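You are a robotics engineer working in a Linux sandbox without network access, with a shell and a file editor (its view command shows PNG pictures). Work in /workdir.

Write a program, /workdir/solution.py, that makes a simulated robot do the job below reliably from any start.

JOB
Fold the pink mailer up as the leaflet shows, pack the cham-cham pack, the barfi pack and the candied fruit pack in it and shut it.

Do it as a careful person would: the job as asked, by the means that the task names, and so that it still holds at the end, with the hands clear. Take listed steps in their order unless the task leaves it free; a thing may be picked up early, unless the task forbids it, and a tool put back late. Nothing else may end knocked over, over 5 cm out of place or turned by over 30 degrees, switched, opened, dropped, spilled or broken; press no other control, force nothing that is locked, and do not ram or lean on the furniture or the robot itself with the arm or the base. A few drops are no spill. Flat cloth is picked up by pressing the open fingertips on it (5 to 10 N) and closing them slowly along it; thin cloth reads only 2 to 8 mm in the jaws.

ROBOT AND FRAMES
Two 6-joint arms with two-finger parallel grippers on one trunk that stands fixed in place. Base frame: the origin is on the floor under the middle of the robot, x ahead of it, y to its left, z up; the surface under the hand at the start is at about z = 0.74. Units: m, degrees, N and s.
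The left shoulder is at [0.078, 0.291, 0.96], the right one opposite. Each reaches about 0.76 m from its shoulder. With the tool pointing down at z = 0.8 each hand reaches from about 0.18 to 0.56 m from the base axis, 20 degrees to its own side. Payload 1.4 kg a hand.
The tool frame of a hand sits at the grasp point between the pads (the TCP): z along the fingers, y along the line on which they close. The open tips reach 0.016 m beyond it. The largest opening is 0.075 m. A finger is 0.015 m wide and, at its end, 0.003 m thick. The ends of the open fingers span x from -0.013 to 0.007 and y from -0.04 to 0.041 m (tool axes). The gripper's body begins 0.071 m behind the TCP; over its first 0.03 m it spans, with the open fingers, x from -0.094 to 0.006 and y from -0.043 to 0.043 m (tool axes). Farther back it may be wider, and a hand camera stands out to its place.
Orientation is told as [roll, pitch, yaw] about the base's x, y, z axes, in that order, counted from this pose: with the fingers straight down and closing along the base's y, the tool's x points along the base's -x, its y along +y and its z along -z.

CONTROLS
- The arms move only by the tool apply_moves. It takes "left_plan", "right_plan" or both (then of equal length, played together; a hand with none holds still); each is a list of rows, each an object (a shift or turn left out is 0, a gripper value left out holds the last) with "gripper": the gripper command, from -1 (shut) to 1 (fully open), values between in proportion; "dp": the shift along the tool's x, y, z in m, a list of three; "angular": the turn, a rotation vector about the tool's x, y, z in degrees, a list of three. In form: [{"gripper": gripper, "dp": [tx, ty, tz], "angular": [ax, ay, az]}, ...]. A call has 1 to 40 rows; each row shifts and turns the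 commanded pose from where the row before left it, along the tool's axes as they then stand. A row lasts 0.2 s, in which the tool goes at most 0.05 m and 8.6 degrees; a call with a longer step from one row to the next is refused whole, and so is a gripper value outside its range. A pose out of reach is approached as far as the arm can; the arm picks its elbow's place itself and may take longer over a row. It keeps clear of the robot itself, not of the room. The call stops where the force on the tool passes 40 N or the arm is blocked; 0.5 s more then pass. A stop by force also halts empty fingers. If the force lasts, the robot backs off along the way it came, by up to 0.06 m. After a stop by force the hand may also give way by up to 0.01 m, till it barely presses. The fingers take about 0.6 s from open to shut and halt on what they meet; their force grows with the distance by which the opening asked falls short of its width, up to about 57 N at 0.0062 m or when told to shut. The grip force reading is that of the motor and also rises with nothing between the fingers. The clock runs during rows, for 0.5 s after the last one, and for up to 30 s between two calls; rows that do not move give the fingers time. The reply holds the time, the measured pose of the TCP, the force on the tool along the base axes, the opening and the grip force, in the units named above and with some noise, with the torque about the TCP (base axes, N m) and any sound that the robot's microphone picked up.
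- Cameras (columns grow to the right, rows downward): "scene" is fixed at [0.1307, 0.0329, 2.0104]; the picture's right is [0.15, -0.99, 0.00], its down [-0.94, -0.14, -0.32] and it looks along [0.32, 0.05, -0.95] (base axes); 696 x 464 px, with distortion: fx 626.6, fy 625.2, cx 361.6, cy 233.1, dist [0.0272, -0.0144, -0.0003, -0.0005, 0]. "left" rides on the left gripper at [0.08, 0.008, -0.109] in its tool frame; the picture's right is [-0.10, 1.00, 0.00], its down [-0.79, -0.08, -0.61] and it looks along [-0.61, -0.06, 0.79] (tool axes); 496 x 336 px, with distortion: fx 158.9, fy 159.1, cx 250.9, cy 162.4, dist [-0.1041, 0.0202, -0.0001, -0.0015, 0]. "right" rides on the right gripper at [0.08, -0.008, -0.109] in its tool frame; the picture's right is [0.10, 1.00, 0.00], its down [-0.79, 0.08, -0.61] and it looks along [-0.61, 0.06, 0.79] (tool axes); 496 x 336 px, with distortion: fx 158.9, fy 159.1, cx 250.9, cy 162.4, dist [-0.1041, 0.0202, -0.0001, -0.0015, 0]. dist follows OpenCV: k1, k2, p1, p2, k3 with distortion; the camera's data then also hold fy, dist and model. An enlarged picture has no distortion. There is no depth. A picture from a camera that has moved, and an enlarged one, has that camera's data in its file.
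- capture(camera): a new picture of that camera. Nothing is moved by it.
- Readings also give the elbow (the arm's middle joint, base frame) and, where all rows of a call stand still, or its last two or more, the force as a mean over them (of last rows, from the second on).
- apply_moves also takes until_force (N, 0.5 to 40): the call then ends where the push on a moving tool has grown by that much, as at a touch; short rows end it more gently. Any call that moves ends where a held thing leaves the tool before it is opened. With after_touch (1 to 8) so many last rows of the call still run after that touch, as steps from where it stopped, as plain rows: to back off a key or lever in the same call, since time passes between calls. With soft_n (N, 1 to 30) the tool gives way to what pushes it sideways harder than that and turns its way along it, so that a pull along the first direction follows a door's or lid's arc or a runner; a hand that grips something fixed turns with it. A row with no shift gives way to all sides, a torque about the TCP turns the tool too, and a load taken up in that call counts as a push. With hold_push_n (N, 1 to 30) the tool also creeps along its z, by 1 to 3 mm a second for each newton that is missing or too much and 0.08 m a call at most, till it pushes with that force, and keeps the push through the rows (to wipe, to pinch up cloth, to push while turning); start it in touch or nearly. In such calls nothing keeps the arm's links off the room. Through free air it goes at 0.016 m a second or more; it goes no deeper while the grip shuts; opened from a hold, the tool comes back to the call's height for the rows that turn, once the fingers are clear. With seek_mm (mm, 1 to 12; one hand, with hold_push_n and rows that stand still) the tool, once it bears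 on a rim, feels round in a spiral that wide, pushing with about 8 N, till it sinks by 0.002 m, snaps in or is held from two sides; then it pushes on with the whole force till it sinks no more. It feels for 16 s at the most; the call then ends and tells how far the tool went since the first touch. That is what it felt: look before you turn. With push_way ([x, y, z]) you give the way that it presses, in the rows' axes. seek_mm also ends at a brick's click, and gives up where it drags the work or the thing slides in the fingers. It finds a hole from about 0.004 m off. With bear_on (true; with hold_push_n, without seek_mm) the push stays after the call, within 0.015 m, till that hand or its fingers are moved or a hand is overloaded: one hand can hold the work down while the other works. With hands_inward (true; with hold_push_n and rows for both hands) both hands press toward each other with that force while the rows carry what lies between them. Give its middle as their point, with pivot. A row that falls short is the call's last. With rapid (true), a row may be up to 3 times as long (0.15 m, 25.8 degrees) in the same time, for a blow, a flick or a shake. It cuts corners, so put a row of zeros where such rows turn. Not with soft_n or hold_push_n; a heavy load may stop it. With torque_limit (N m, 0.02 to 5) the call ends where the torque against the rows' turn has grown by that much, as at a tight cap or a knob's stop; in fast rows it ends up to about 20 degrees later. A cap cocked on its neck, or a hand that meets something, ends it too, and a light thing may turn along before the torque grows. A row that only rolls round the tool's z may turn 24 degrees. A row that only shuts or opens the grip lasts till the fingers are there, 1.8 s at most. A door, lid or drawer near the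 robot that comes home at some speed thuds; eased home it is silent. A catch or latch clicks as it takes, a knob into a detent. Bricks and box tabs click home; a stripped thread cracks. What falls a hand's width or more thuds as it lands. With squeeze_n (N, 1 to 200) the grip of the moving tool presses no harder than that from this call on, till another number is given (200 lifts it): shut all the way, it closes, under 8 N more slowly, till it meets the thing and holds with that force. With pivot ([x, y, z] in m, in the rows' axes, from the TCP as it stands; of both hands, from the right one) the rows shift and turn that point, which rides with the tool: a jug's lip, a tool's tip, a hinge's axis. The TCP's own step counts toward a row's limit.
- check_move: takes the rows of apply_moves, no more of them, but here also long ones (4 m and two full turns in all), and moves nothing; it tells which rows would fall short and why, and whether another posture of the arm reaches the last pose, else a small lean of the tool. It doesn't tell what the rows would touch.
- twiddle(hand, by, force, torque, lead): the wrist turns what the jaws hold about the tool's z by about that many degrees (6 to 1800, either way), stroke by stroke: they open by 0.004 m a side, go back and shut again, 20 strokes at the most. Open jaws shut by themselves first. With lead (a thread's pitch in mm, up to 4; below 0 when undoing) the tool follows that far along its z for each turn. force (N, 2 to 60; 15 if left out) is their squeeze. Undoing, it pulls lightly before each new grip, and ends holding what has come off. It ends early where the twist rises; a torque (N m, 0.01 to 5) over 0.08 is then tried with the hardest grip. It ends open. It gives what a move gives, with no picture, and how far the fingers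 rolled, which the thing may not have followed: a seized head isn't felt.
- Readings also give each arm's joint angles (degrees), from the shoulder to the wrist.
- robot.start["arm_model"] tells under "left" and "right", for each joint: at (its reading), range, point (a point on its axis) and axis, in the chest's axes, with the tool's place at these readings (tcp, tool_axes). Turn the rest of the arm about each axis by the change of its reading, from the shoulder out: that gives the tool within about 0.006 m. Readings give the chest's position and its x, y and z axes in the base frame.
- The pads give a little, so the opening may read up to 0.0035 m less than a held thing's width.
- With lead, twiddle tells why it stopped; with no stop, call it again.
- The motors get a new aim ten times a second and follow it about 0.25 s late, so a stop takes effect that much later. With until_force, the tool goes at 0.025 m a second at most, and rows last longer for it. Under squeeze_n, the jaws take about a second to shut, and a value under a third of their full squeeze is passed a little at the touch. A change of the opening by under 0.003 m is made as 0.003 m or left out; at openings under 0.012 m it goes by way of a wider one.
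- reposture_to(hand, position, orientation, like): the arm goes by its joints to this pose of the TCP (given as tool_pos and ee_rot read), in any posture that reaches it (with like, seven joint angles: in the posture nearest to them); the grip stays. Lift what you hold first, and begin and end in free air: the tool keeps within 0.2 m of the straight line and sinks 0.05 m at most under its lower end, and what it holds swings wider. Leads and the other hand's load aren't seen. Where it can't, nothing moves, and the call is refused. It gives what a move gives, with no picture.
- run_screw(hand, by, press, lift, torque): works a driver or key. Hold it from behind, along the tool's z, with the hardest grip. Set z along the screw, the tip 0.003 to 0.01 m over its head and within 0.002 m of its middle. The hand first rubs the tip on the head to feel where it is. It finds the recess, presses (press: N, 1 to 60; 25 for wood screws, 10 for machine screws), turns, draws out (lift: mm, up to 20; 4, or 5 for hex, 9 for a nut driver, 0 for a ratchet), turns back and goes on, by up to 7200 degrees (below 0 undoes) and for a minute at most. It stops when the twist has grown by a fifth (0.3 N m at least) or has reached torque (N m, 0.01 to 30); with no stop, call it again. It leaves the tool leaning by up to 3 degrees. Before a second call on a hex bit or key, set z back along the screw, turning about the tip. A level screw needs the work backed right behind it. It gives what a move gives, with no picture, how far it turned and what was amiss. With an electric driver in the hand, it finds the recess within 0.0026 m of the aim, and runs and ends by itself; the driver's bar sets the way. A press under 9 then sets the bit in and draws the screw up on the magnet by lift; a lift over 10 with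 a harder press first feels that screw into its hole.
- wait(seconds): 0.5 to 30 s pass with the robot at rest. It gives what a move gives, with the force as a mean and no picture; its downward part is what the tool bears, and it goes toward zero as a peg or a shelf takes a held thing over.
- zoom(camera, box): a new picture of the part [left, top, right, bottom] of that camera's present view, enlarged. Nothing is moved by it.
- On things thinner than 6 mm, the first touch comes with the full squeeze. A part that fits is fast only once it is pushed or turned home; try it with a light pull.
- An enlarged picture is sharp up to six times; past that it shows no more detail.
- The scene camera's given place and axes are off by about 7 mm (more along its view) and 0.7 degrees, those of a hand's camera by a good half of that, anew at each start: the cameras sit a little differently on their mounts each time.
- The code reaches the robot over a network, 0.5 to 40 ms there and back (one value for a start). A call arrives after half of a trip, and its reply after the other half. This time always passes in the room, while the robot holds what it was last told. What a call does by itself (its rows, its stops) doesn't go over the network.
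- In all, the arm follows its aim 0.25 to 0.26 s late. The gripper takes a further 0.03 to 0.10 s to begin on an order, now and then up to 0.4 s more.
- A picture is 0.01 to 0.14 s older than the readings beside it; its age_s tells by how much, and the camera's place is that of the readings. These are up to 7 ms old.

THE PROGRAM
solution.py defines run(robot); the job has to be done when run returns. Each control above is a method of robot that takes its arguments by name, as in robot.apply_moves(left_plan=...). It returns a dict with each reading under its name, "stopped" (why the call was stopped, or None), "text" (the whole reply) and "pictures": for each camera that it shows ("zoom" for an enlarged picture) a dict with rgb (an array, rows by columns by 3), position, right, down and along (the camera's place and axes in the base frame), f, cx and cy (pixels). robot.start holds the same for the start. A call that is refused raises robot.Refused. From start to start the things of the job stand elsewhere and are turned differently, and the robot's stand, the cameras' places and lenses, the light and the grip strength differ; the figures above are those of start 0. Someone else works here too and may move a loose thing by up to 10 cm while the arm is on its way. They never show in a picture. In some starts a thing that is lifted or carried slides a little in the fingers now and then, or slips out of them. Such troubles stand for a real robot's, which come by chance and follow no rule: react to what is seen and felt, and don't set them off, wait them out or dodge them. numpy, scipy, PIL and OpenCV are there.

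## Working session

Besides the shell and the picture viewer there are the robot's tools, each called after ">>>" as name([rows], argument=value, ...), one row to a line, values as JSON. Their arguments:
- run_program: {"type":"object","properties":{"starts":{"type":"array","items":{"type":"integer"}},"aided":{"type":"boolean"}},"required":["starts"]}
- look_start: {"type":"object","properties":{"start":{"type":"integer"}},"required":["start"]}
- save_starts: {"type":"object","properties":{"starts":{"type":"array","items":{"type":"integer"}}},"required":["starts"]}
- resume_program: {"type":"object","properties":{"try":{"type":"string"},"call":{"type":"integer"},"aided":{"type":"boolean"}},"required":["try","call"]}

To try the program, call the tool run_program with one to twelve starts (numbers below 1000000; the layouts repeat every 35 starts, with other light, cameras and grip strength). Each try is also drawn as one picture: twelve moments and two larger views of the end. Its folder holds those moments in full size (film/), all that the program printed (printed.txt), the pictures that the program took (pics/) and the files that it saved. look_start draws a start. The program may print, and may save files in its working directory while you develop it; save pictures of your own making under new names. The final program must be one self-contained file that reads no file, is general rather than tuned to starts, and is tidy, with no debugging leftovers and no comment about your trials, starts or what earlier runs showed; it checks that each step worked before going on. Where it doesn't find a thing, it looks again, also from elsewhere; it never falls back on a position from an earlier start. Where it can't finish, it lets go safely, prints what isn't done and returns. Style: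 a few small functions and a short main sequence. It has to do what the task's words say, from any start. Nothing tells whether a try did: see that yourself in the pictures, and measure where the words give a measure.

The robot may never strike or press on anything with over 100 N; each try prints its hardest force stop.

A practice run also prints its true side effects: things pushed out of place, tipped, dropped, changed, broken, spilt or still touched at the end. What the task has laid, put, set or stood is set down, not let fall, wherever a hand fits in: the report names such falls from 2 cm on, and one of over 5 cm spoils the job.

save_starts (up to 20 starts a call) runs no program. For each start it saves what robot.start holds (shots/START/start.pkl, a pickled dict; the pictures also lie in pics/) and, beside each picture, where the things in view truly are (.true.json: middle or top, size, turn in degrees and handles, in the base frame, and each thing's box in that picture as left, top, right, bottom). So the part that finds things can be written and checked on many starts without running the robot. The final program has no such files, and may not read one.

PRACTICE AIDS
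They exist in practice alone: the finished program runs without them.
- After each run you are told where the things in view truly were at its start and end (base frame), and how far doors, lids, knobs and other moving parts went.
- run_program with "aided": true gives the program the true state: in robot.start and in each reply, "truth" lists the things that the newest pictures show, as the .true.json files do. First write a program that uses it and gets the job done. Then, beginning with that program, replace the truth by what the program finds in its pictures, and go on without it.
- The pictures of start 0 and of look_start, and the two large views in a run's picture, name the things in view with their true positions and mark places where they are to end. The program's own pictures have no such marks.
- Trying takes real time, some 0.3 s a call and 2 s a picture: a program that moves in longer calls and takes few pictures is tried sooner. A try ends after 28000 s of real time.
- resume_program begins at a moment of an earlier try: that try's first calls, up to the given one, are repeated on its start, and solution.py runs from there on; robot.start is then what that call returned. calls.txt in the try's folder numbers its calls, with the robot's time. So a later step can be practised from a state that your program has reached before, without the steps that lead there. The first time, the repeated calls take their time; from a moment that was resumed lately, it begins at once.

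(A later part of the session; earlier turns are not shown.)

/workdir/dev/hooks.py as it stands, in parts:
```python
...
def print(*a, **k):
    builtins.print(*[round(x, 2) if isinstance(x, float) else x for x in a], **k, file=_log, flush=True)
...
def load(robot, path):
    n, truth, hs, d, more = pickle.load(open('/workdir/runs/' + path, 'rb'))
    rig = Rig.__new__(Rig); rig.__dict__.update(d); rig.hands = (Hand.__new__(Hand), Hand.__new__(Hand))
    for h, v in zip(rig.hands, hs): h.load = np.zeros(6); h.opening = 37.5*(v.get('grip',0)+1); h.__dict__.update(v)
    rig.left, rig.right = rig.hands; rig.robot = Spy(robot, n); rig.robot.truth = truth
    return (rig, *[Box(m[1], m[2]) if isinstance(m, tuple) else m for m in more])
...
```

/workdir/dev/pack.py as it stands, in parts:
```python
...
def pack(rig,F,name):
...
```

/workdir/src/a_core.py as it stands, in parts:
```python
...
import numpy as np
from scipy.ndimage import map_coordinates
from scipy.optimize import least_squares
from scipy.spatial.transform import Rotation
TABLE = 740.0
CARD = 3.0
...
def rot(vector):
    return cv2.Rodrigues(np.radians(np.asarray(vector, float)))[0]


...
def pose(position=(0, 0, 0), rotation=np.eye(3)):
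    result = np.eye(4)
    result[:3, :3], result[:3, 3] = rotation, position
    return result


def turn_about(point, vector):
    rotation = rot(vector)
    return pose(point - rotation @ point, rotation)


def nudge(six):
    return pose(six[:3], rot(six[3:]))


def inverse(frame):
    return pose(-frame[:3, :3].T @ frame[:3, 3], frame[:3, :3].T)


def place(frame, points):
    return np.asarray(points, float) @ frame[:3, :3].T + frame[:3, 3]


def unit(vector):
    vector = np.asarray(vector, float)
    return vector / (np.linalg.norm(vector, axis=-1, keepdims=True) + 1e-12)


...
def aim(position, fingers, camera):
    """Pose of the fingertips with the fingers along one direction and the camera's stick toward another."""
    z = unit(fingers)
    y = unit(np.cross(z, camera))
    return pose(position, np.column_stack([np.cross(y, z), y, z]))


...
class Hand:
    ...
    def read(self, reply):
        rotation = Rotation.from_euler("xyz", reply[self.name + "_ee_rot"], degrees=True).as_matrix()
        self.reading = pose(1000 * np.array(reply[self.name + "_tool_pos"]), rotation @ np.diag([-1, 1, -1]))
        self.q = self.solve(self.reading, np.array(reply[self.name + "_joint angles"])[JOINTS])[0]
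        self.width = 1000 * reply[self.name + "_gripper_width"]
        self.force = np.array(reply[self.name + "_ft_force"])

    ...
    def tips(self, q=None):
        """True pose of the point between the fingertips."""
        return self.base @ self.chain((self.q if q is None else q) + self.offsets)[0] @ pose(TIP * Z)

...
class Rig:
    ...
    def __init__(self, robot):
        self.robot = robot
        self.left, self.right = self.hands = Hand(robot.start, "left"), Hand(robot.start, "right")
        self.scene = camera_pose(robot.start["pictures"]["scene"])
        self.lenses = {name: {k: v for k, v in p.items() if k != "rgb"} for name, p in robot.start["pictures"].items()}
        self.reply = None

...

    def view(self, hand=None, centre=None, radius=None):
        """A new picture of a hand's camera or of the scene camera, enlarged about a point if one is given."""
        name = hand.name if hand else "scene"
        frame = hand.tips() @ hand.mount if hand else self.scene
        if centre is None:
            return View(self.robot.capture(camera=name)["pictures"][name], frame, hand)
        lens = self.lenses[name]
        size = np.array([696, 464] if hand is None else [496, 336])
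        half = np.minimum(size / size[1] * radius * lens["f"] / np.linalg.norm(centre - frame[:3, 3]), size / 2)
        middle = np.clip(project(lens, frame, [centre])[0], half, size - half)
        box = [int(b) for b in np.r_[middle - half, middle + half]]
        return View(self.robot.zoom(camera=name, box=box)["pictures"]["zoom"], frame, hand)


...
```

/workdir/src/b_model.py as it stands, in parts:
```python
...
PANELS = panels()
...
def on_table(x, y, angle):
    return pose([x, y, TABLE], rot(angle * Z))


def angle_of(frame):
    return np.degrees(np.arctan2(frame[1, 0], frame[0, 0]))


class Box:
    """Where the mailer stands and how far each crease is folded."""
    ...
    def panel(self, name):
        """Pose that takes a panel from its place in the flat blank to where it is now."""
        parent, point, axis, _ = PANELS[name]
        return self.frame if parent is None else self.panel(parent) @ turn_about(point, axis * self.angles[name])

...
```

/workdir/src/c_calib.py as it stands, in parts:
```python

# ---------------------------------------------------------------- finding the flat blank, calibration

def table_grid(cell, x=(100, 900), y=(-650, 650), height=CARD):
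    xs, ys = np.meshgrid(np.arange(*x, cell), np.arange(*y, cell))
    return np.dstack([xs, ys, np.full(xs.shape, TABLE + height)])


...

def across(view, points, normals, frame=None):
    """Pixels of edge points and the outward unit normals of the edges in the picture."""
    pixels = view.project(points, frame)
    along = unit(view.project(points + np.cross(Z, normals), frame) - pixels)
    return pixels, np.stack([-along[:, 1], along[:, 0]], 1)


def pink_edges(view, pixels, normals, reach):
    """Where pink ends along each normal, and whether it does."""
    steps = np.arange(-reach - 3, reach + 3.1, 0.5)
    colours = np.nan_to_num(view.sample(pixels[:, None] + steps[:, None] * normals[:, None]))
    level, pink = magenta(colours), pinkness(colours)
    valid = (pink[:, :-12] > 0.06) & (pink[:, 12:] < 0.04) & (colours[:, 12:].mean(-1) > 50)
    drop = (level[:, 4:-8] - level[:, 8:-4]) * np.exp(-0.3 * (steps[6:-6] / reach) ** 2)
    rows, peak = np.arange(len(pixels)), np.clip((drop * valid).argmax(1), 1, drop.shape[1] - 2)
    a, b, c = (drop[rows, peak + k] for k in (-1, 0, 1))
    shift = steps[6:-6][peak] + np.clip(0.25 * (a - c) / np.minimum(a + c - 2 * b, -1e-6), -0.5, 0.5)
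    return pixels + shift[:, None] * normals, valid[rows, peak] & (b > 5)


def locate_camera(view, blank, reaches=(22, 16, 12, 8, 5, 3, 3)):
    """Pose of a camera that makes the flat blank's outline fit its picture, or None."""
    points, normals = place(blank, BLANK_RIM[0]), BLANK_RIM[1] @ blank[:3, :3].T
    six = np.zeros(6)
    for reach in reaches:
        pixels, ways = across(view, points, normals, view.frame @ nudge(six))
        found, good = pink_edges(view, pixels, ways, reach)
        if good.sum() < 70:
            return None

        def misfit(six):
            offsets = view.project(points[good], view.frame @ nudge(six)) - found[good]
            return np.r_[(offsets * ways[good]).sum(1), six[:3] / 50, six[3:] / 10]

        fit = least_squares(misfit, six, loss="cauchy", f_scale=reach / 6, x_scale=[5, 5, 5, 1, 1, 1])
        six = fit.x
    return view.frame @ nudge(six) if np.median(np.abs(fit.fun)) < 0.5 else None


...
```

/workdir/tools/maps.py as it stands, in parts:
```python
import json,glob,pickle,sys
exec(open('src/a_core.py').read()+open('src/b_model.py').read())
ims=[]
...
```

View /workdir/view/a.png

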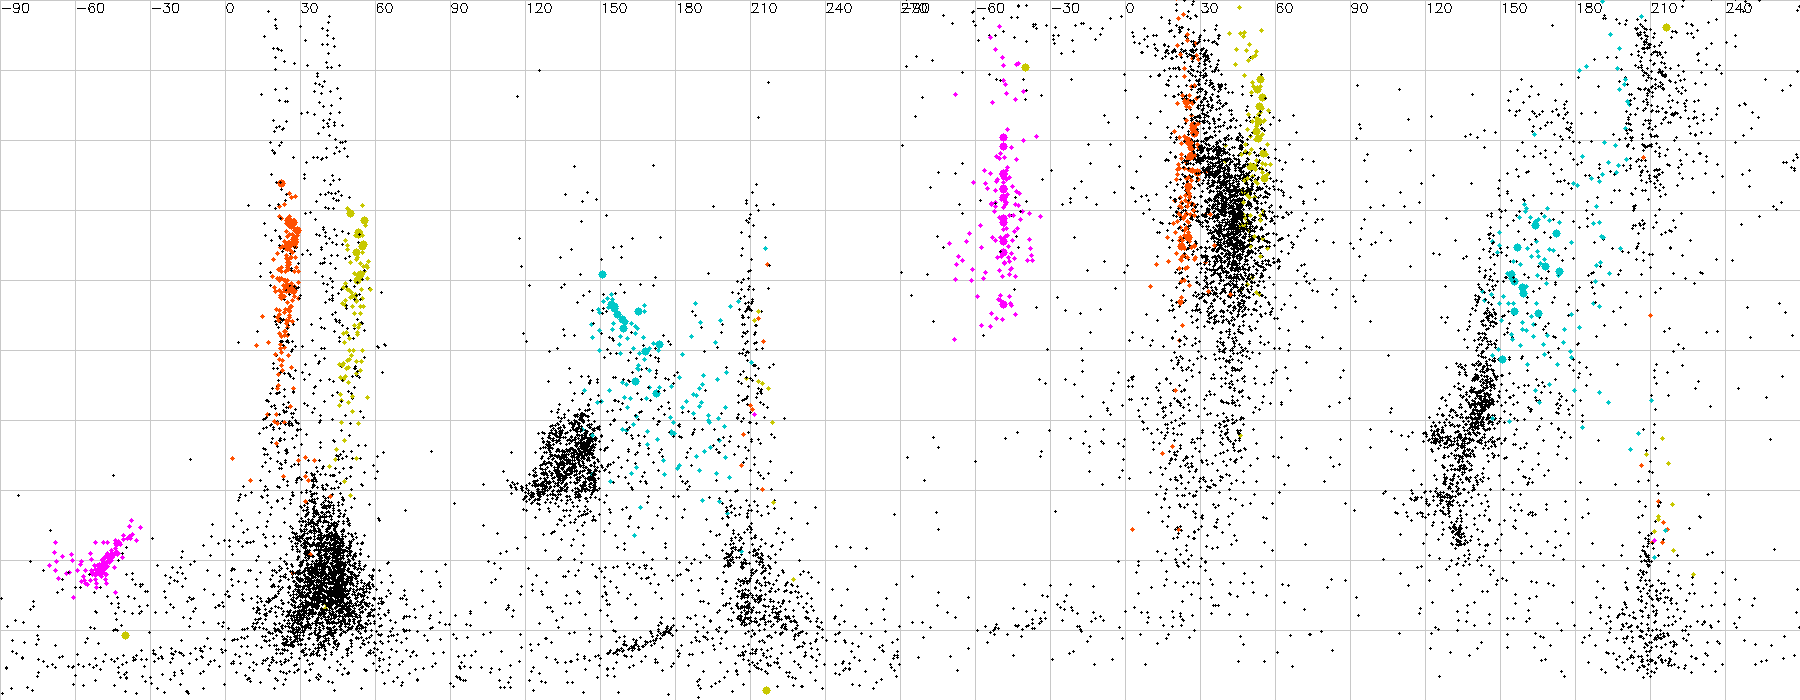

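```bash
cd /workdir; mkdir -p old && cp -r src old/src_ctx6 && python3 - <<'EOF'
s=open('src/a_core.py').read()
a=s.index("    def view(self, hand=None")
s=s[:a]+'''    def view(self, hand=None):
        """A new picture of a hand's camera or of the scene camera."""
        name = hand.name if hand else "scene"
        view = View(self.robot.capture(camera=name)["pictures"][name], name, hand.q if hand else None)
        self.interpret(view)
        return view

    def interpret(self, view):
        """Give a picture the pose and the colour balance that its camera is known to have."""
        hand = {hand.name: hand for hand in self.hands}.get(view.name)
        view.frame = hand.tips(view.q) @ hand.mount if hand else self.scene
        view.gain = self.gains[view.name]


# ---------------------------------------------------------------- pictures

def project(lens, frame, points):
    local = place(inverse(frame), points)
    x, y = (local[..., i] / np.maximum(local[..., 2], 1) for i in (0, 1))
    if "dist" in lens:
        k1, k2, p1, p2 = lens["dist"][:4]
        r = np.minimum(x * x + y * y, 5)
        f = 1 + k1 * r + k2 * r * r
        x, y = x * f + 2 * p1 * x * y + p2 * (r + 2 * x * x), y * f + p1 * (r + 2 * y * y) + 2 * p2 * x * y
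    return np.stack([lens["cx"] + lens["f"] * x, lens["cy"] + lens.get("fy", lens["f"]) * y], -1)


class View:
    """A picture with the pose of its camera."""

    def __init__(self, picture, name, q):
        self.name, self.q, self.frame, self.gain = name, q, None, 1
        self.lens = {key: value for key, value in picture.items() if key != "rgb"}
        self.image = cv2.GaussianBlur(np.asarray(picture["rgb"], np.float32)[..., :3], (0, 0), 0.6)

    def sample(self, pixels):
        """Colours at a grid of pixels; black outside the picture."""
        return cv2.remap(self.image, pixels.astype(np.float32), None, cv2.INTER_LINEAR) * np.float32(self.gain)

    def colours(self, points):
        return self.sample(project(self.lens, self.frame, points))


def ramp(values, low, high):
    return np.clip((values - low) / (high - low), 0, 1)


def magenta(colours):
    return (colours[..., 0] + colours[..., 2]) / 2 - colours[..., 1]


def pinkness(colours):
    return magenta(colours) / (colours.mean(-1) + 25)


def hsv(colours):
    return np.moveaxis(cv2.cvtColor(colours / 255, cv2.COLOR_RGB2HSV), -1, 0)


def in_sight(colours):
    """0 where a picture ends or shows the dark gripper, else 1."""
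    hue, saturation, value = hsv(colours)
    return ramp(value, 0.1, 0.2) * ~((abs(hue - 212) < 16) & (value < 0.55) & (saturation > 0.15))


def pink(colours):
    """1 for the mailer's colour, -1 for any other, 0 for no telling."""
    return (2 * ramp(pinkness(colours), 0.025, 0.125) - 1) * in_sight(colours)


def tinted(low, high, least):
    """The same for a range of hues with a least saturation."""
    def evidence(colours):
        hue, saturation, _ = hsv(colours)
        share = ramp(hue, low - 4, low + 4) * ramp(hue, high + 4, high - 4) * ramp(saturation, least - 0.07, least + 0.07)
        return (2 * share - 1) * in_sight(colours)
    return evidence
'''
s=s.replace('''        self.lenses = {name: {k: v for k, v in p.items() if k != "rgb"} for name, p in robot.start["pictures"].items()}
''','''        self.gains = dict.fromkeys(robot.start["pictures"], 1)
''').replace("from scipy.ndimage import map_coordinates\n","")
open('src/a_core.py','w').write(s)

s=open('src/b_model.py').read()
s+='''
    def solids(self):
        """The corners of each panel."""
        frames = {None: self.frame}
        for name, (parent, point, axis, outline) in PANELS.items():
            frames[name] = frames[parent] @ turn_about(point, axis * self.angles[name])
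            yield place(frames[name], prism(outline, CARD))


def prism(outline, height):
    return np.column_stack([np.vstack([outline, outline]), np.repeat([0, height], len(outline))])


def rectangle(length, width):
    return np.array([[1, 1], [-1, 1], [-1, -1], [1, -1]]) * [length / 2, width / 2]


class Pack:
    """A pack, its colour, its place in the mailer and where it lies now; its x runs along its length."""

    def __init__(self, name, size, colour, spot):
        self.name, self.size, self.colour, self.spot, self.frame = name, size, colour, spot, None
        self.outline = rectangle(*size[:2])
'''
open('src/b_model.py','w').write(s)
EOF
cat > src/c_sight.py <<'EOF'


# ---------------------------------------------------------------- finding things

CELL = 5
GRID = np.dstack(np.meshgrid(np.arange(100, 900, CELL), np.arange(-650, 650, CELL), [TABLE]))


def footprint(outlines, frame, margin=0):
    """The cells of the table that outlines cover."""
    cells = np.zeros(GRID.shape[:2], np.uint8)
    for outline in outlines:
        corners = (place(frame, prism(outline, 0))[:len(outline), :2] - GRID[0, 0, :2]) / CELL
        cv2.fillPoly(cells, [np.int32(16 * corners)], 1, shift=4)
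    return clearance(cells) <= margin


def clearance(cells):
    """Each cell's distance from the nearest of the given cells."""
    return CELL * cv2.distanceTransform(np.uint8(cells == 0), cv2.DIST_L2, 5)


def mosaic(views, evidence, height):
    """What the pictures tell on average about each cell of a level plane."""
    colours = [view.colours(GRID + height * Z) for view in views]
    return sum(map(evidence, colours)) / (sum(map(in_sight, colours)) + 0.3)


def search(evidence, outlines, angles):
    """The pose in which outlines cover the evidence best, and how well."""
    best, half = (-np.inf, None), int(np.abs(np.vstack(outlines)).max() * 1.1 / CELL) + 5
    for angle in angles:
        shape = footprint(outlines, pose(GRID[half, half], rot(angle * Z)))[:2 * half + 1, :2 * half + 1]
        template = (1.4 * shape - 0.4 * (clearance(shape) <= 15)) / shape.sum()
        score = cv2.filter2D(np.float32(evidence), -1, np.float32(template), borderType=cv2.BORDER_CONSTANT)
        cell = np.unravel_index(score.argmax(), score.shape)
        best = max(best, (score[cell], on_table(*GRID[cell][:2], angle)), key=lambda found: found[0])
    return best[::-1]


class Window:
    """Evidence from the part of a picture round a point, redrawn without distortion."""

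    def __init__(self, view, centre, radius, colour, size):
        eye = view.frame[:3, 3]
        self.frame = aim(eye, centre - eye, view.frame[:3, 0])
        self.lens = {"f": size / 2 / min(1.4, radius / np.linalg.norm(centre - eye)), "cx": size / 2, "cy": size / 2}
        rays = np.dstack(np.meshgrid(*[np.arange(size) - size / 2] * 2, [self.lens["f"]]))
        self.evidence = np.float32(colour(view.colours(place(self.frame, rays))))

    def outline(self, solids):
        mask = np.zeros(self.evidence.shape, np.uint8)
        for corners in solids:
            pixels = np.clip(project(self.lens, self.frame, corners), -2000, 2000)
            cv2.fillConvexPoly(mask, cv2.convexHull(np.int32(16 * pixels)), 1, shift=4)
        return mask

    def score(self, solids):
        mask = self.outline(solids)
        return cv2.mean(self.evidence, mask)[0] * cv2.countNonZero(mask)


def agreement(windows, solids):
    """How much of what can be seen of the solids has the right colour, from -1 to 1."""
    seen = np.concatenate([window.evidence[window.outline(solids) > 0] for window in windows])
    return seen.sum() / (np.abs(seen).sum() + 0.2 * len(seen) + 1) * 1.2


def climb(score, steps, rounds=7):
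    """Values near zero that score best, by a pattern search with halving steps."""
    best = np.zeros(len(steps))
    top = score(best)
    for scale in 0.5 ** np.arange(rounds):
        before = None
        while before != top:
            before = top
            for move in scale * np.vstack([np.diag(steps), -np.diag(steps)]):
                while (value := score(best + move)) > top:
                    best, top = best + move, value
    return best


def shifted(frame, values):
    return frame @ pose([*values[:2], 0], rot(values[2] * Z))


def fit_box(views, box, names=()):
    """The mailer with its pose and the named creases fitted to its outline in the pictures, and their agreement."""
    def varied(values):
        angles = {name: float(np.clip(box.angles[name] + change, -5, 150)) for name, change in zip(names, values[3:])}
        return Box(shifted(box.frame, values), box.angles | angles)

    def score(values):
        solids = list(varied(values).solids())
        return sum(window.score(solids) for window in windows) - 0.5 * np.abs(values[3:]).sum()

    corners = np.vstack(list(box.solids()))
    centre = (corners.min(0) + corners.max(0)) / 2
    windows = [Window(view, centre, np.linalg.norm(corners - centre, axis=1).max() + 110, pink, 480) for view in views]
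    box = varied(climb(score, [24, 24, 8] + [40] * len(names)))
    return box, agreement(windows, list(box.solids()))


def fit_pack(views, pack, frame):
    """The pose of a pack fitted to its outline in the pictures, and their agreement."""
    def solids(values):
        return [place(shifted(frame, values), prism(pack.outline, pack.size[2]))]

    windows = [Window(view, frame[:3, 3], 100, pack.colour, 200) for view in views]
    values = climb(lambda values: sum(window.score(solids(values)) for window in windows), [8, 8, 16], 6)
    return shifted(frame, values), agreement(windows, solids(values))


def find_pack(views, pack, within=np.inf):
    """Look for a pack on the table, within a distance of where it was; tells whether it is there."""
    evidence = mosaic(views, pack.colour, pack.size[2] * 0.7)
    if np.isfinite(within):
        evidence[np.linalg.norm(GRID - pack.frame[:3, 3], axis=-1) > within + pack.size[0] / 2] = -1
    frame = search(evidence, [pack.outline], range(0, 180, 12))[0]
    nearest = sorted(views, key=lambda view: np.linalg.norm(view.frame[:3, 3] - frame[:3, 3]))[:6]
    frame, agreed = fit_pack(nearest, pack, frame)
    if agreed > 0.35:
        pack.frame = frame
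    pack.agreed = agreed
    return agreed > 0.35


def bare(colours):
    """1 for the colours of the table tops, else 0."""
    hue, saturation, value = hsv(colours)
    wood = (abs(hue - 42) < 22) & (saturation > 0.09) & (saturation < 0.4) & (value > 0.42)
    green = (abs(hue - 133) < 19) & (abs(saturation - 0.35) < 0.12) & (value > 0.17)
    return (wood | green | (value > 0.72) & (saturation < 0.3) & (pinkness(colours) < 0.06)) * in_sight(colours)
EOF
git status 2>/dev/null | head -1; mv src/c_calib.py src/d_calib.py; mv src/d_fold.py src/e_fold.py
python3 - <<'EOF'
s=open('/workdir/src/d_calib.py').read()
a=s.index("def table_grid"); b=s.index("def across")
s=s[:a]+s[b:]
s=s.replace("# ---------------------------------------------------------------- finding the flat blank, calibration","# ---------------------------------------------------------------- calibration on the flat blank")
s=s.replace('''def across(view, points, normals, frame=None):
    """Pixels of edge points and the outward unit normals of the edges in the picture."""
    pixels = view.project(points, frame)
    along = unit(view.project(points + np.cross(Z, normals), frame) - pixels)''','''def across(lens, frame, points, normals):
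    """Pixels of edge points and the outward unit normals of the edges in the picture."""
    pixels = project(lens, frame, points)
    along = unit(project(lens, frame, points + np.cross(Z, normals)) - pixels)''')
s=s.replace("colours = np.nan_to_num(view.sample(pixels[:, None] + steps[:, None] * normals[:, None]))","colours = view.sample(pixels[:, None] + steps[:, None] * normals[:, None])")
s=s.replace("level, pink = magenta(colours), pinkness(colours)\n    valid = (pink[:, :-12] > 0.06) & (pink[:, 12:] < 0.04)","level, share = magenta(colours), pinkness(colours)\n    valid = (share[:, :-12] > 0.06) & (share[:, 12:] < 0.04)")
s=s.replace("across(view, points, normals, view.frame @ nudge(six))","across(view.lens, view.frame @ nudge(six), points, normals)")
s=s.replace("view.project(points[good], view.frame @ nudge(six))","project(view.lens, view.frame @ nudge(six), points[good])")
open('/workdir/src/d_calib.py','w').write(s)
EOF
cat > tools/sv.py <<'EOF'
exec(open('/workdir/tools/off.py').read())
S=(0,1,7,9,10,14,15,19,27,28,29,31)
def balance(views, blank):
    spots=place(blank,np.dstack(np.meshgrid(np.linspace(-70,70,12),np.linspace(-90,240,24),[CARD])))
    colours=np.concatenate([v.colours(spots).reshape(-1,3) for v in views])
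    colours=colours[(pinkness(colours)>0.06)&(colours.mean(1)>70)]
    colour=np.median(colours[pinkness(colours)>=np.median(pinkness(colours))],0)
    return np.array([1.11,.87,1.02])*colour.mean()/colour
def survey_data(s):
    d=pickle.load(open(f'/workdir/runs/062_start{s}/survey.pkl','rb')); V=[]
    for l,rgb,f,n,q in d['views']:
        v=View(dict(l,rgb=rgb),n or 'scene',q); v.frame=f; V.append(v)
    d['views']=V; m=d['truth']['pink mailer']
    g={n:balance([v for v in V[:19] if v.name==n],d['B']) for n in('scene','left','right')}
    for v in V: v.gain=g[v.name]
    d['shift']=d['B']@inverse(on_table(m['centre'][0]*1000,m['centre'][1]*1000,m['yaw']))
    d['packs']={n:d['shift']@on_table(t['centre'][0]*1000,t['centre'][1]*1000,t['yaw']) for n,t in d['truth'].items() if 'pack' in n}
    return d
def diff(a,b,m=360): e=inverse(b)@a; return np.r_[e[:2,3],(angle_of(e)+m/2)%m-m/2]
EOF
cat > tools/t1.py <<'EOF'
exec(open('/workdir/tools/sv.py').read())
ims=[]
for s in S:
    d=survey_data(s); V=d['views']; t0=time.time()
    B,sc=search(mosaic(V[:3],pink,CARD),[p[3] for p in PANELS.values()],range(0,360,3)); t1=time.time()
    b,ag=fit_box(V[-2:],Box(d['B']@pose([40,-50,0],rot(15*Z))),['front',('back ear',1)]); t2=time.time()
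    print(s,'search',diff(B,d['B']),round(sc,2),'fit',diff(b.frame,d['B']),round(ag,2),b.angles['front'],b.angles['back ear',1],f'{t1-t0:.1f} {t2-t1:.1f}')
    packs=[Pack('cham-cham pack',(100,45,24),tinted(42,70,.33),0),Pack('barfi pack',(75,40,20),tinted(150,200,.28),0),Pack('candied fruit pack',(55,40,20),tinted(8,33,.42),0)]
    out='   '
    for p in packs:
        for W,w in((V[:19],np.inf),(V[-2:],150)):
            ok=find_pack(W,p,w); out+=f' {p.name[:4]}{diff(p.frame,d["packs"][p.name],180) if ok else None}{p.agreed:.2f}'
    print(out,f'{time.time()-t2:.1f}')
    m=mosaic(V[:19],bare,0); ims.append(np.uint8(255*m.T[::-1,::-1]))
cv2.imwrite('view/a.jpg',cv2.resize(np.vstack([np.hstack(ims[i:i+4]) for i in range(0,12,4)]),None,fx=1.7,fy=1.7))
EOF
python3 tools/t1.py
```

```text
0 search [-4.   3.4 -0.8] 0.79 fit [-0.6  0.1  0. ] 0.97 -5.0 -3.75 0.5 0.4
    cham[ -0.4 -11.1  -4.3]0.40 cham[-0.6 -7.1  3.2]0.38 barf[-3.   3.6  3.2]0.36 barfNone0.23 cand[-1.2  3.4 -2.8]0.93 cand[-4.  -2.   1.2]0.93 0.7
1 search [ 4.   1.6 -0.7] 0.82 fit [-1.  -1.2 -0.2] 0.96 -5.0 -1.25 0.5 0.4
    cham[ 3.  -0.8  0.3]0.67 cham[ 6.2  0.  -0.7]0.79 barf[-1.1 -5.3 -2.7]0.37 barfNone0.33 cand[-1.5  0.5 -0.7]0.81 cand[-2.4 -0.3  2.3]0.82 0.7
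7 search [0.  0.2 2. ] 0.83 fit [ 1.1 -0.6  0.2] 0.94 -5.0 -5.0 0.5 0.4Traceback (most recent call last):
  File "/workdir/tools/t1.py", line 12, in <module>
    ok=find_pack(W,p,w); out+=f' {p.name[:4]}{diff(p.frame,d["packs"][p.name],180) if ok else None}{p.agreed:.2f}'
  File "<string>", line 599, in find_pack
TypeError: 'NoneType' object is not subscriptable
```

View /workdir/view/a.jpg

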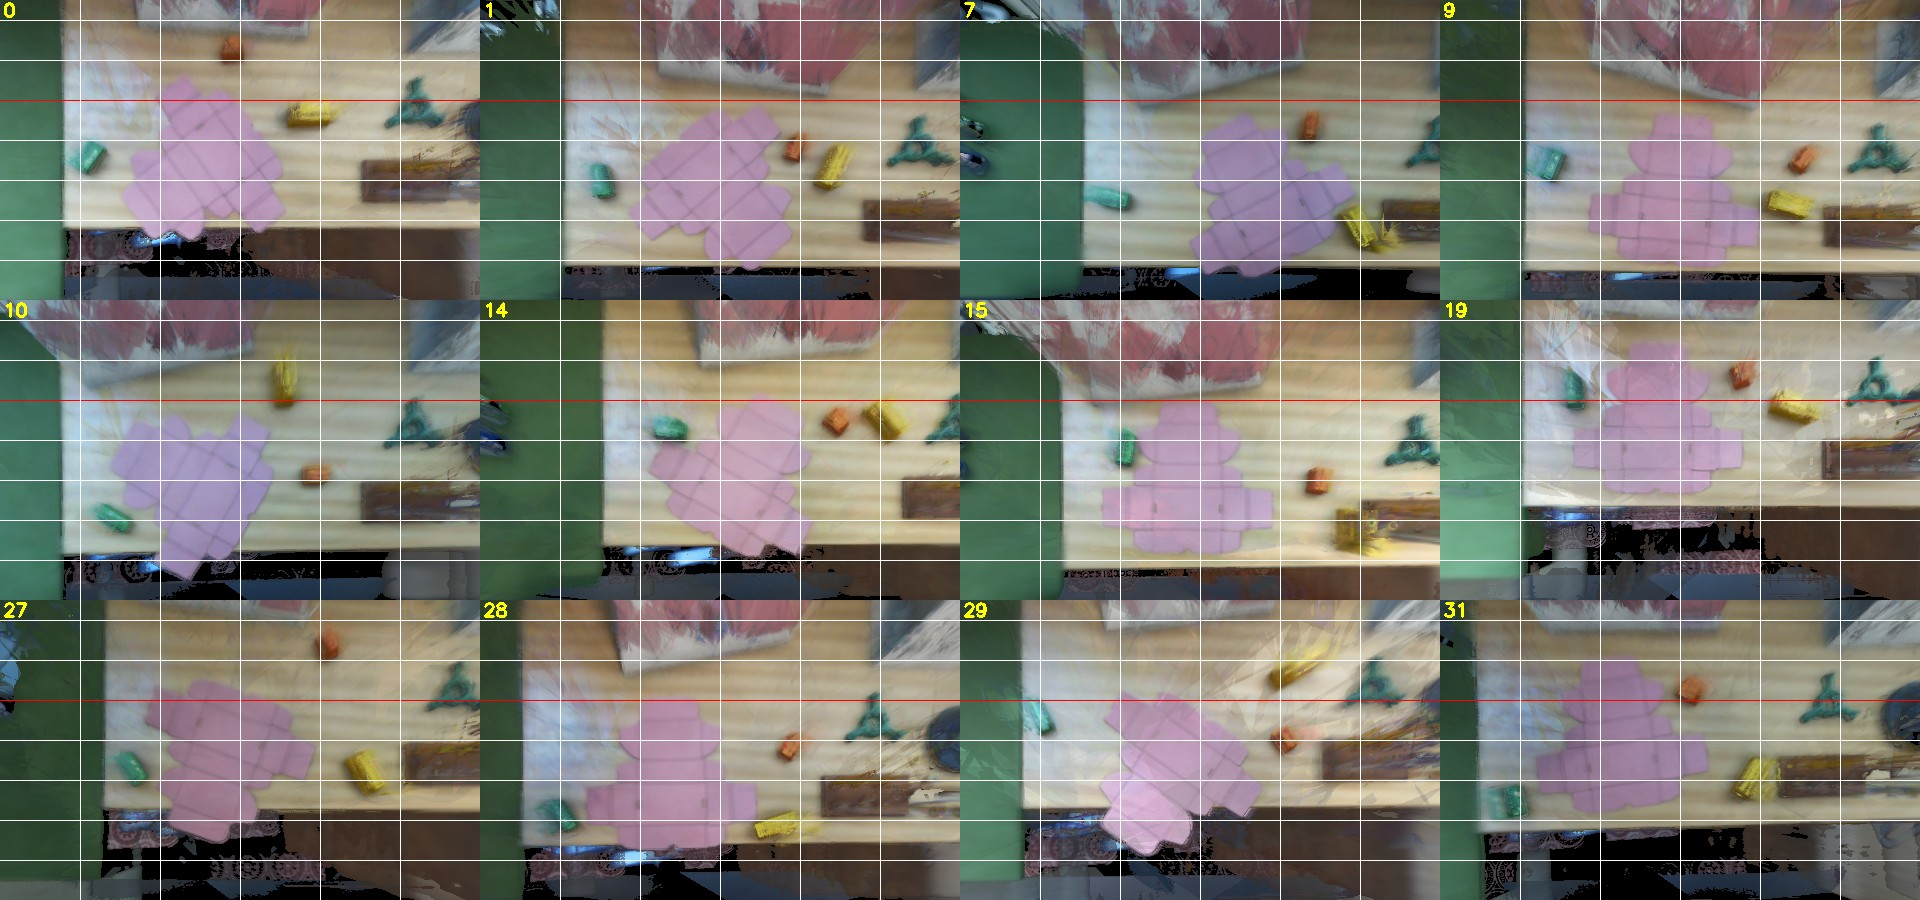

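```bash
cd /workdir; cat > tools/t2.py <<'EOF'
exec(open('/workdir/tools/sv.py').read())
rows=[]
packs=[Pack('cham-cham pack',(100,45,24),tinted(42,70,.33),0),Pack('barfi pack',(75,40,20),tinted(150,200,.28),0),Pack('candied fruit pack',(55,40,20),tinted(8,33,.42),0)]
for s in (0,7,10,15,28,29):
    d=survey_data(s); V=d['views']; row=[]
    for p in packs:
        F=d['packs'][p.name]
        near=sorted(V[:19],key=lambda v:np.linalg.norm(v.frame[:3,3]-F[:3,3]))
        for v in (near[0],V[-2] if F[1,3]>0 else V[-1]):
            w=Window(v,F[:3,3],80,p.colour,150); c=Window(v,F[:3,3],80,lambda c:c,150).evidence
            m=w.outline([place(F,prism(p.outline,p.size[2]))]); e=cv2.dilate(m,np.ones((3,3)))>m
            a=np.uint8(np.clip(c,0,255))[...,::-1].copy(); b=np.uint8(np.dstack([w.evidence*127+127]*3)); b[e]=(0,0,255)
            row+= [a,b]
    rows.append(np.hstack(row))
cv2.imwrite('view/a.jpg',np.vstack(rows))
EOF
python3 tools/t2.py
```

```text
(no output)
```

View /workdir/view/a.jpg

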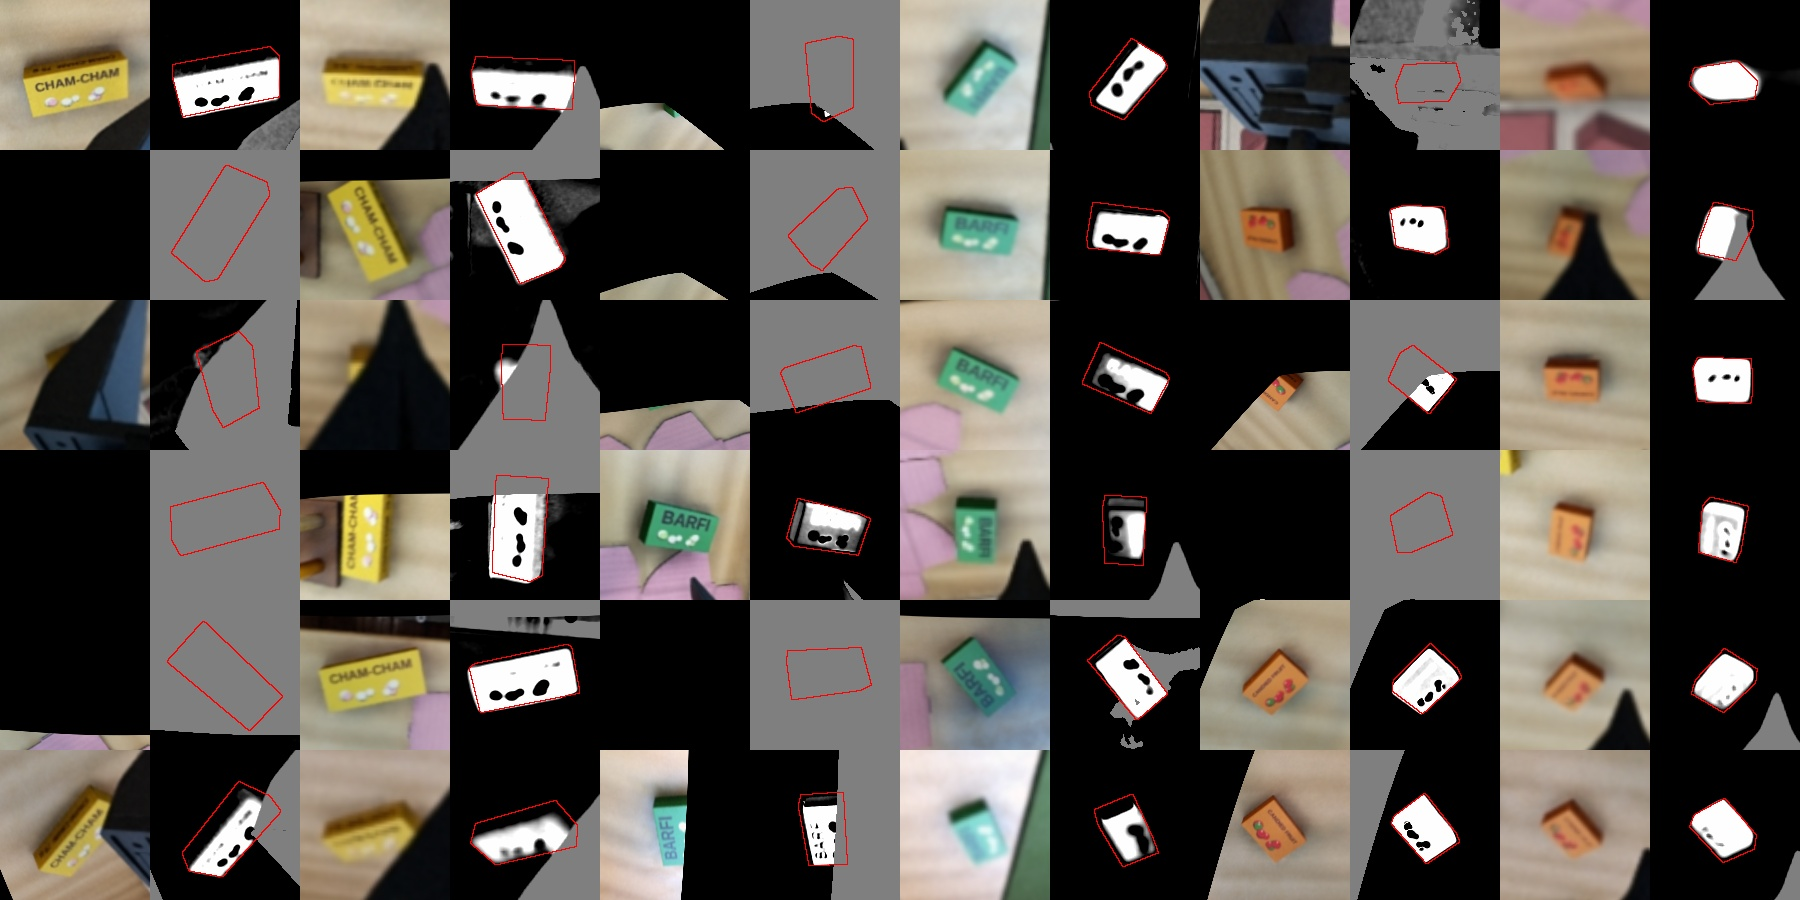

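```bash
cd /workdir; python3 - <<'EOF'
s=open('src/a_core.py').read()
a=s.index("def tinted(")
s=s[:a]+'''def tinted(low, high, least, slant):
    """The same for a range of hues with a least saturation; in shade the hue falls as the saturation rises."""
    def evidence(colours):
        hue, saturation, _ = hsv(colours)
        hue = (hue + 30) % 360 - 30 + slant * np.maximum(0, saturation - least - 0.2)
        share = ramp(hue, low - 4, low + 4) * ramp(hue, high + 4, high - 4) * ramp(saturation, least - 0.07, least + 0.07)
        return (2 * share - 1) * in_sight(colours)
    return evidence
'''
s=s.replace("(value < 0.55) & (saturation > 0.15))","(value < 0.5) & (saturation > 0.2))")
open('src/a_core.py','w').write(s)
s=open('src/c_sight.py').read()
s=s.replace('''    windows = [Window(view, frame[:3, 3], 100, pack.colour, 200) for view in views]
''','''    windows = [Window(view, frame[:3, 3], 100, pack.colour, 200) for view in views]
    for window in windows:
        filled = cv2.morphologyEx(window.evidence, cv2.MORPH_CLOSE, cv2.getStructuringElement(cv2.MORPH_ELLIPSE, (17, 17)))
        window.evidence = np.where(filled > 0, filled, window.evidence)
''')
s=s.replace('''    nearest = sorted(views, key=lambda view: np.linalg.norm(view.frame[:3, 3] - frame[:3, 3]))[:6]
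    frame, agreed = fit_pack(nearest, pack, frame)
''','''    frame, agreed = fit_pack(views, pack, frame)
''')
s=s.replace("return seen.sum() / (np.abs(seen).sum() + 0.2 * len(seen) + 1) * 1.2","return seen.sum() / (np.abs(seen).sum() + 300)")
open('src/c_sight.py','w').write(s)
for f in ('t1','t2'):
    s=open(f'tools/{f}.py').read()
    s=s.replace("tinted(42,70,.33)","tinted(42,75,.36,35)").replace("tinted(150,200,.28)","tinted(148,200,.26,70)").replace("tinted(8,33,.42)","tinted(-15,35,.40,35)")
    s=s.replace("ok=find_pack(W,p,w)","p.frame=d['packs'][p.name]; ok=find_pack(W,p,w)")
    open(f'tools/{f}.py','w').write(s)
EOF
python3 tools/t1.py
```

```text
0 search [-4.   3.4 -0.8] 0.79 fit [-0.6  0.1  0. ] 0.97 -5.0 -3.75 0.5 0.4
    cham[-0.8 -3.1  1.2]0.74 cham[ 0.4 -1.8  1.2]0.81 barf[-3.1  3.7  2.2]0.51 barf[-3.1  4.7  2.2]0.59 cand[-1.7 -0.1 -0.8]0.72 cand[-5.1 -2.5 -0.3]0.91 1.1
1 search [ 4.   1.6 -0.7] 0.82 fit [-1.  -1.2 -0.2] 0.97 -5.0 -1.25 0.5 0.4
    cham[ 2.9 -1.   0.3]0.87 cham[4.2 0.5 1.3]0.89 barf[-1.2 -4.3 -1.7]0.49 barf[-4.1 -2.8 -1.7]0.55 cand[-1.5  0.2 -0.7]0.84 cand[-2.4 -0.6  1.3]0.82 1.1
7 search [0.  0.2 2. ] 0.83 fit [ 1.1 -0.6  0.2] 0.96 -5.0 -5.0 0.5 0.4
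    cham[-1.  -0.1 -0. ]0.76 cham[ 0.9 -2.1 -0. ]0.94 barf[ 6.6 -1.8 -1.5]0.62 barf[ 4.5 -2.4 -1. ]0.74 cand[ 1.3 -0.6  0.5]0.86 cand[ 2.6 -2.1  1. ]0.78 1.1
9 search [-0.3  0.2 -1. ] 0.83 fit [-0.5  1.3  0. ] 0.97 -5.0 -5.0 0.5 0.3
    cham[ 2.7 -0.2  0. ]0.88 cham[0.8 0.5 0. ]0.90 barf[ 3.1  6.3 -1. ]0.68 barf[2.6 5.3 4. ]0.85 cand[0.3 2.2 0. ]0.76 cand[-0.7  1.2 -1. ]0.75 1.1
10 search [-0.1 -1.7 -0.4] 0.84 fit [0.6 1.5 0. ] 0.97 -4.375 -5.0 0.5 0.3
    cham[-3.2  2.2 -0.4]0.83 cham[-3.9 -0.5  0.6]0.80 barf[4.2 0.9 1.1]0.52 barf[ 4.4  1.1 -1.4]0.54 cand[ 0.3 -1.4 -0.9]0.91 cand[ 0.3 -0.9 -0.4]0.84 1.1
14 search [-0.3 -2.8 -0.9] 0.85 fit [-0.7  0.4  0. ] 0.98 0.0 -1.25 0.5 0.3
    cham[ 3.2 -3.7  0.1]0.60 cham[ 5.6 -6.3 -2.9]0.69 barf[-4.5  0.9 -2.9]0.38 barfNone0.18 cand[ 1.9 -1.9  1.1]0.79 cand[ 3.1 -2.5  1.1]0.86 1.1
15 search [2.3 0.7 0.7] 0.83 fit [0.6 1.5 0. ] 0.96 -5.0 116.875 0.5 0.3
    cham[-3.6  4.9  1.7]0.61 cham[-4.   4.2 -0.3]0.94 barf[0.2 2.2 0.7]0.53 barf[-0.7  1.9  0.2]0.42 cand[-1.4  0.4  0.7]0.80 cand[-1.9  0.1 -2.3]0.75 1.1
19 search [ 1.3 -4.   0.4] 0.81 fit [0.  0.6 0.2] 0.96 -1.25 123.75 0.5 0.4
    cham[-0.9 -2.5  1.9]0.65 cham[1.8 0.4 3.4]0.57 barf[-1.9 -2.5  2.4]0.49 barf[-1.9 -2.5 -2.6]0.37 cand[ 1.4 -0.6  0.9]0.56 cand[-0.4  3.   5.4]0.59 1.1
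27 search [-5.4  2.7 -1.2] 0.78 fit [ 0.2 -0.1  0. ] 0.97 -5.0 0.0 0.5 0.3
    cham[ 0.6 -1.4  1.3]0.87 cham[-0.4 -1.3  1.8]0.90 barf[1.  2.9 0.8]0.66 barf[3.5 3.4 1.8]0.71 cand[-3.3 -0.1  0.8]0.85 cand[-1.3 -6.2  5.8]0.81 1.2
28 search [-3.4 -0.6 -1.2] 0.83 fit [ 0.2 -0.1  0. ] 0.97 -1.25 -4.375 0.5 0.3
    cham[-3.1 -1.1  0.8]0.82 cham[-1.4 -1.8 -0.2]0.93 barf[-1.7 -6.2  0.8]0.53 barf[-2.6 -1.8 -1.2]0.74 cand[-1.7 -1.  -0.2]0.80 cand[-0.9 -1.4  0.8]0.70 1.2
29 search [-5.3  2.8 -1.2] 0.83 fit [-1.6  1.   0. ] 0.99 -1.875 -1.25 0.5 0.4
    cham[-2.1 -1.1  0.8]0.48 cham[-2.  -0.6  4.8]0.59 barf[-10.7  -5.6   5.8]0.46 barf[-6.4 -3.8  0.8]0.48 cand[-0.8  0.6 -0.2]0.78 cand[-0.3  2.4 -0.2]0.72 1.2
31 search [-0.1 -1.5  1.3] 0.8 fit [-0.2  1.4  0.1] 0.94 -5.0 -5.0 0.5 0.4
    cham[-1.7  0.8 -0.2]0.80 cham[-0.1  2.2  0.8]0.95 barf[ 0.5  6.8 -2.2]0.38 barf[ 1.6  3.9 -0.7]0.82 cand[-0.2 -0.8  0.3]0.77 cand[-0.6  1.7  4.3]0.83 1.2
```

View /workdir/view/a.jpg

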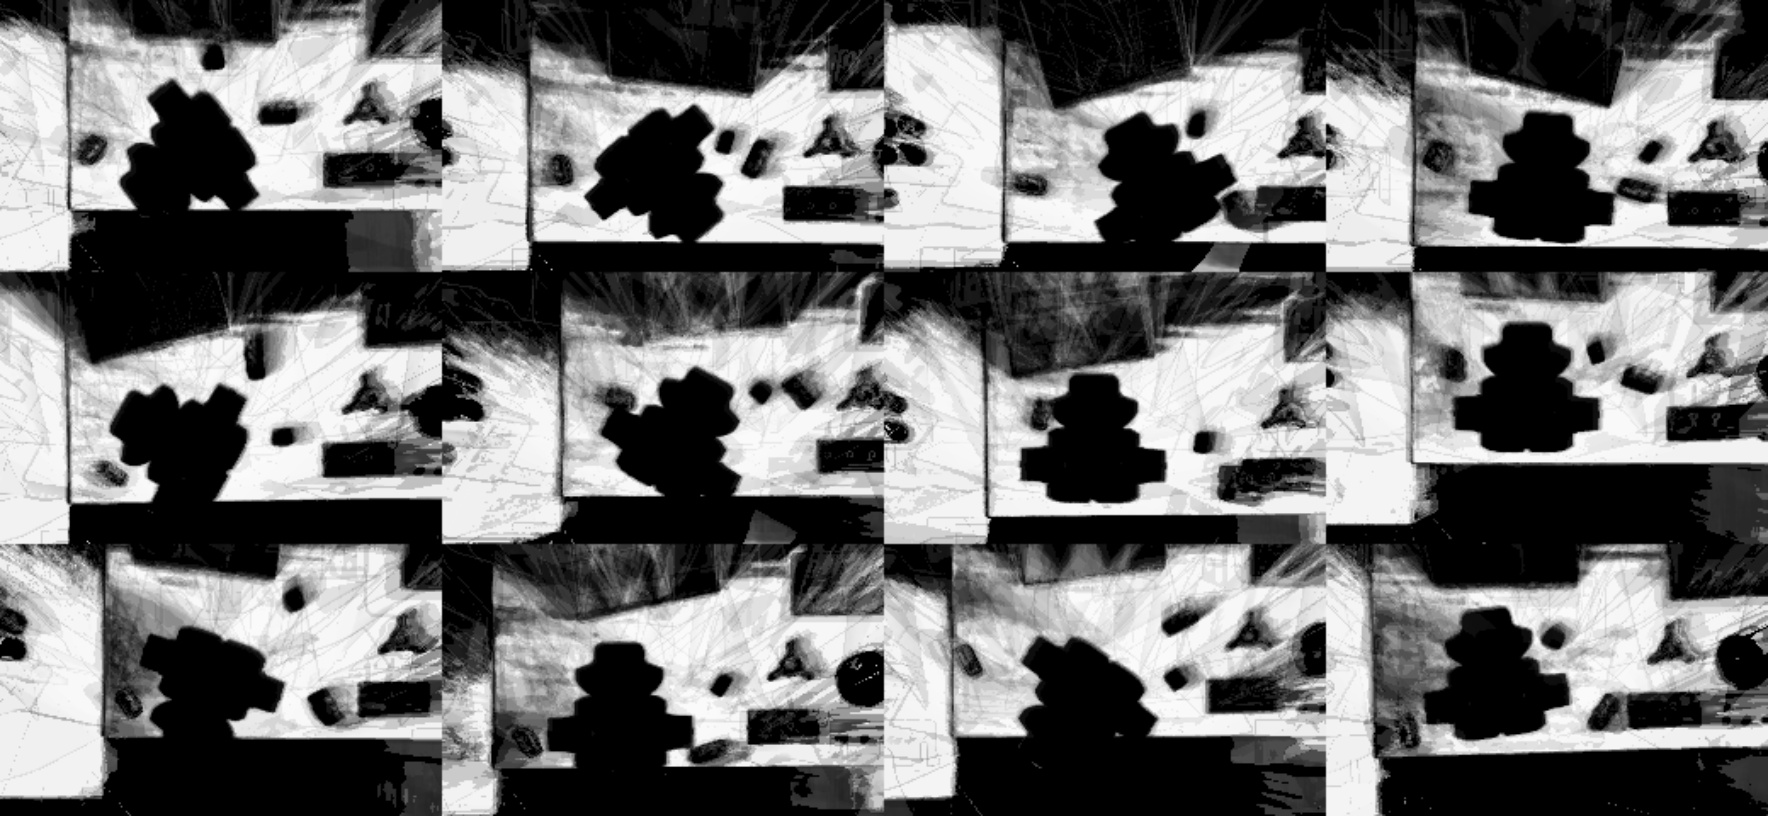

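```bash
cd /workdir; cat > tools/t2.py <<'EOF'
exec(open('/workdir/tools/sv.py').read())
rows=[]
p=Pack('barfi pack',(75,40,20),tinted(148,200,.26,70),0)
im=np.full((500,1800,3),255,np.uint8)
for hh in range(90,241,10): cv2.line(im,((hh-90)*12,0),((hh-90)*12,500),(200,200,200)); cv2.putText(im,str(hh),((hh-90)*12,12),0,.45,(0,0,0))
for y in range(0,500,50): cv2.line(im,(0,y),(1800,y),(200,200,200))
for s in S:
    d=survey_data(s); V=d['views']; F=d['packs'][p.name]
    for v in V[:19]+V[-2:]:
        c=Window(v,F[:3,3],200,lambda c:c,100); m=c.outline([place(F,prism(p.outline*.8,p.size[2]))])>0; out=cv2.dilate(np.uint8(m),np.ones((9,9)))==0
        h=hsv(c.evidence); ok=in_sight(c.evidence)>.9
        for mask,col,k in((out,(0,0,0),25),(m,(0,0,255),3)):
            for a,b in zip(h[0][mask&ok][::k],h[1][mask&ok][::k]):
                if 90<a<239: im[min(499,int(500-500*b)),int((a-90)*12):int((a-90)*12)+2]=col
    v=V[-2]; w=Window(v,F[:3,3],80,p.colour,150); c=Window(v,F[:3,3],80,lambda c:c,150).evidence
    rows.append(np.vstack([np.uint8(np.clip(c,0,255))[...,::-1],np.uint8(np.dstack([w.evidence*127+127]*3))]))
cv2.imwrite('view/a.png',np.vstack([np.hstack(rows),im]))
EOF
python3 tools/t2.py
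```

```text
Traceback (most recent call last):
  File "/workdir/tools/t2.py", line 13, in <module>
    for a,b in zip(h[0][mask&ok][::k],h[1][mask&ok][::k]):
                        ~~~~^~~
ValueError: operands could not be broadcast together with shapes (100,100,3) (100,100) 
```

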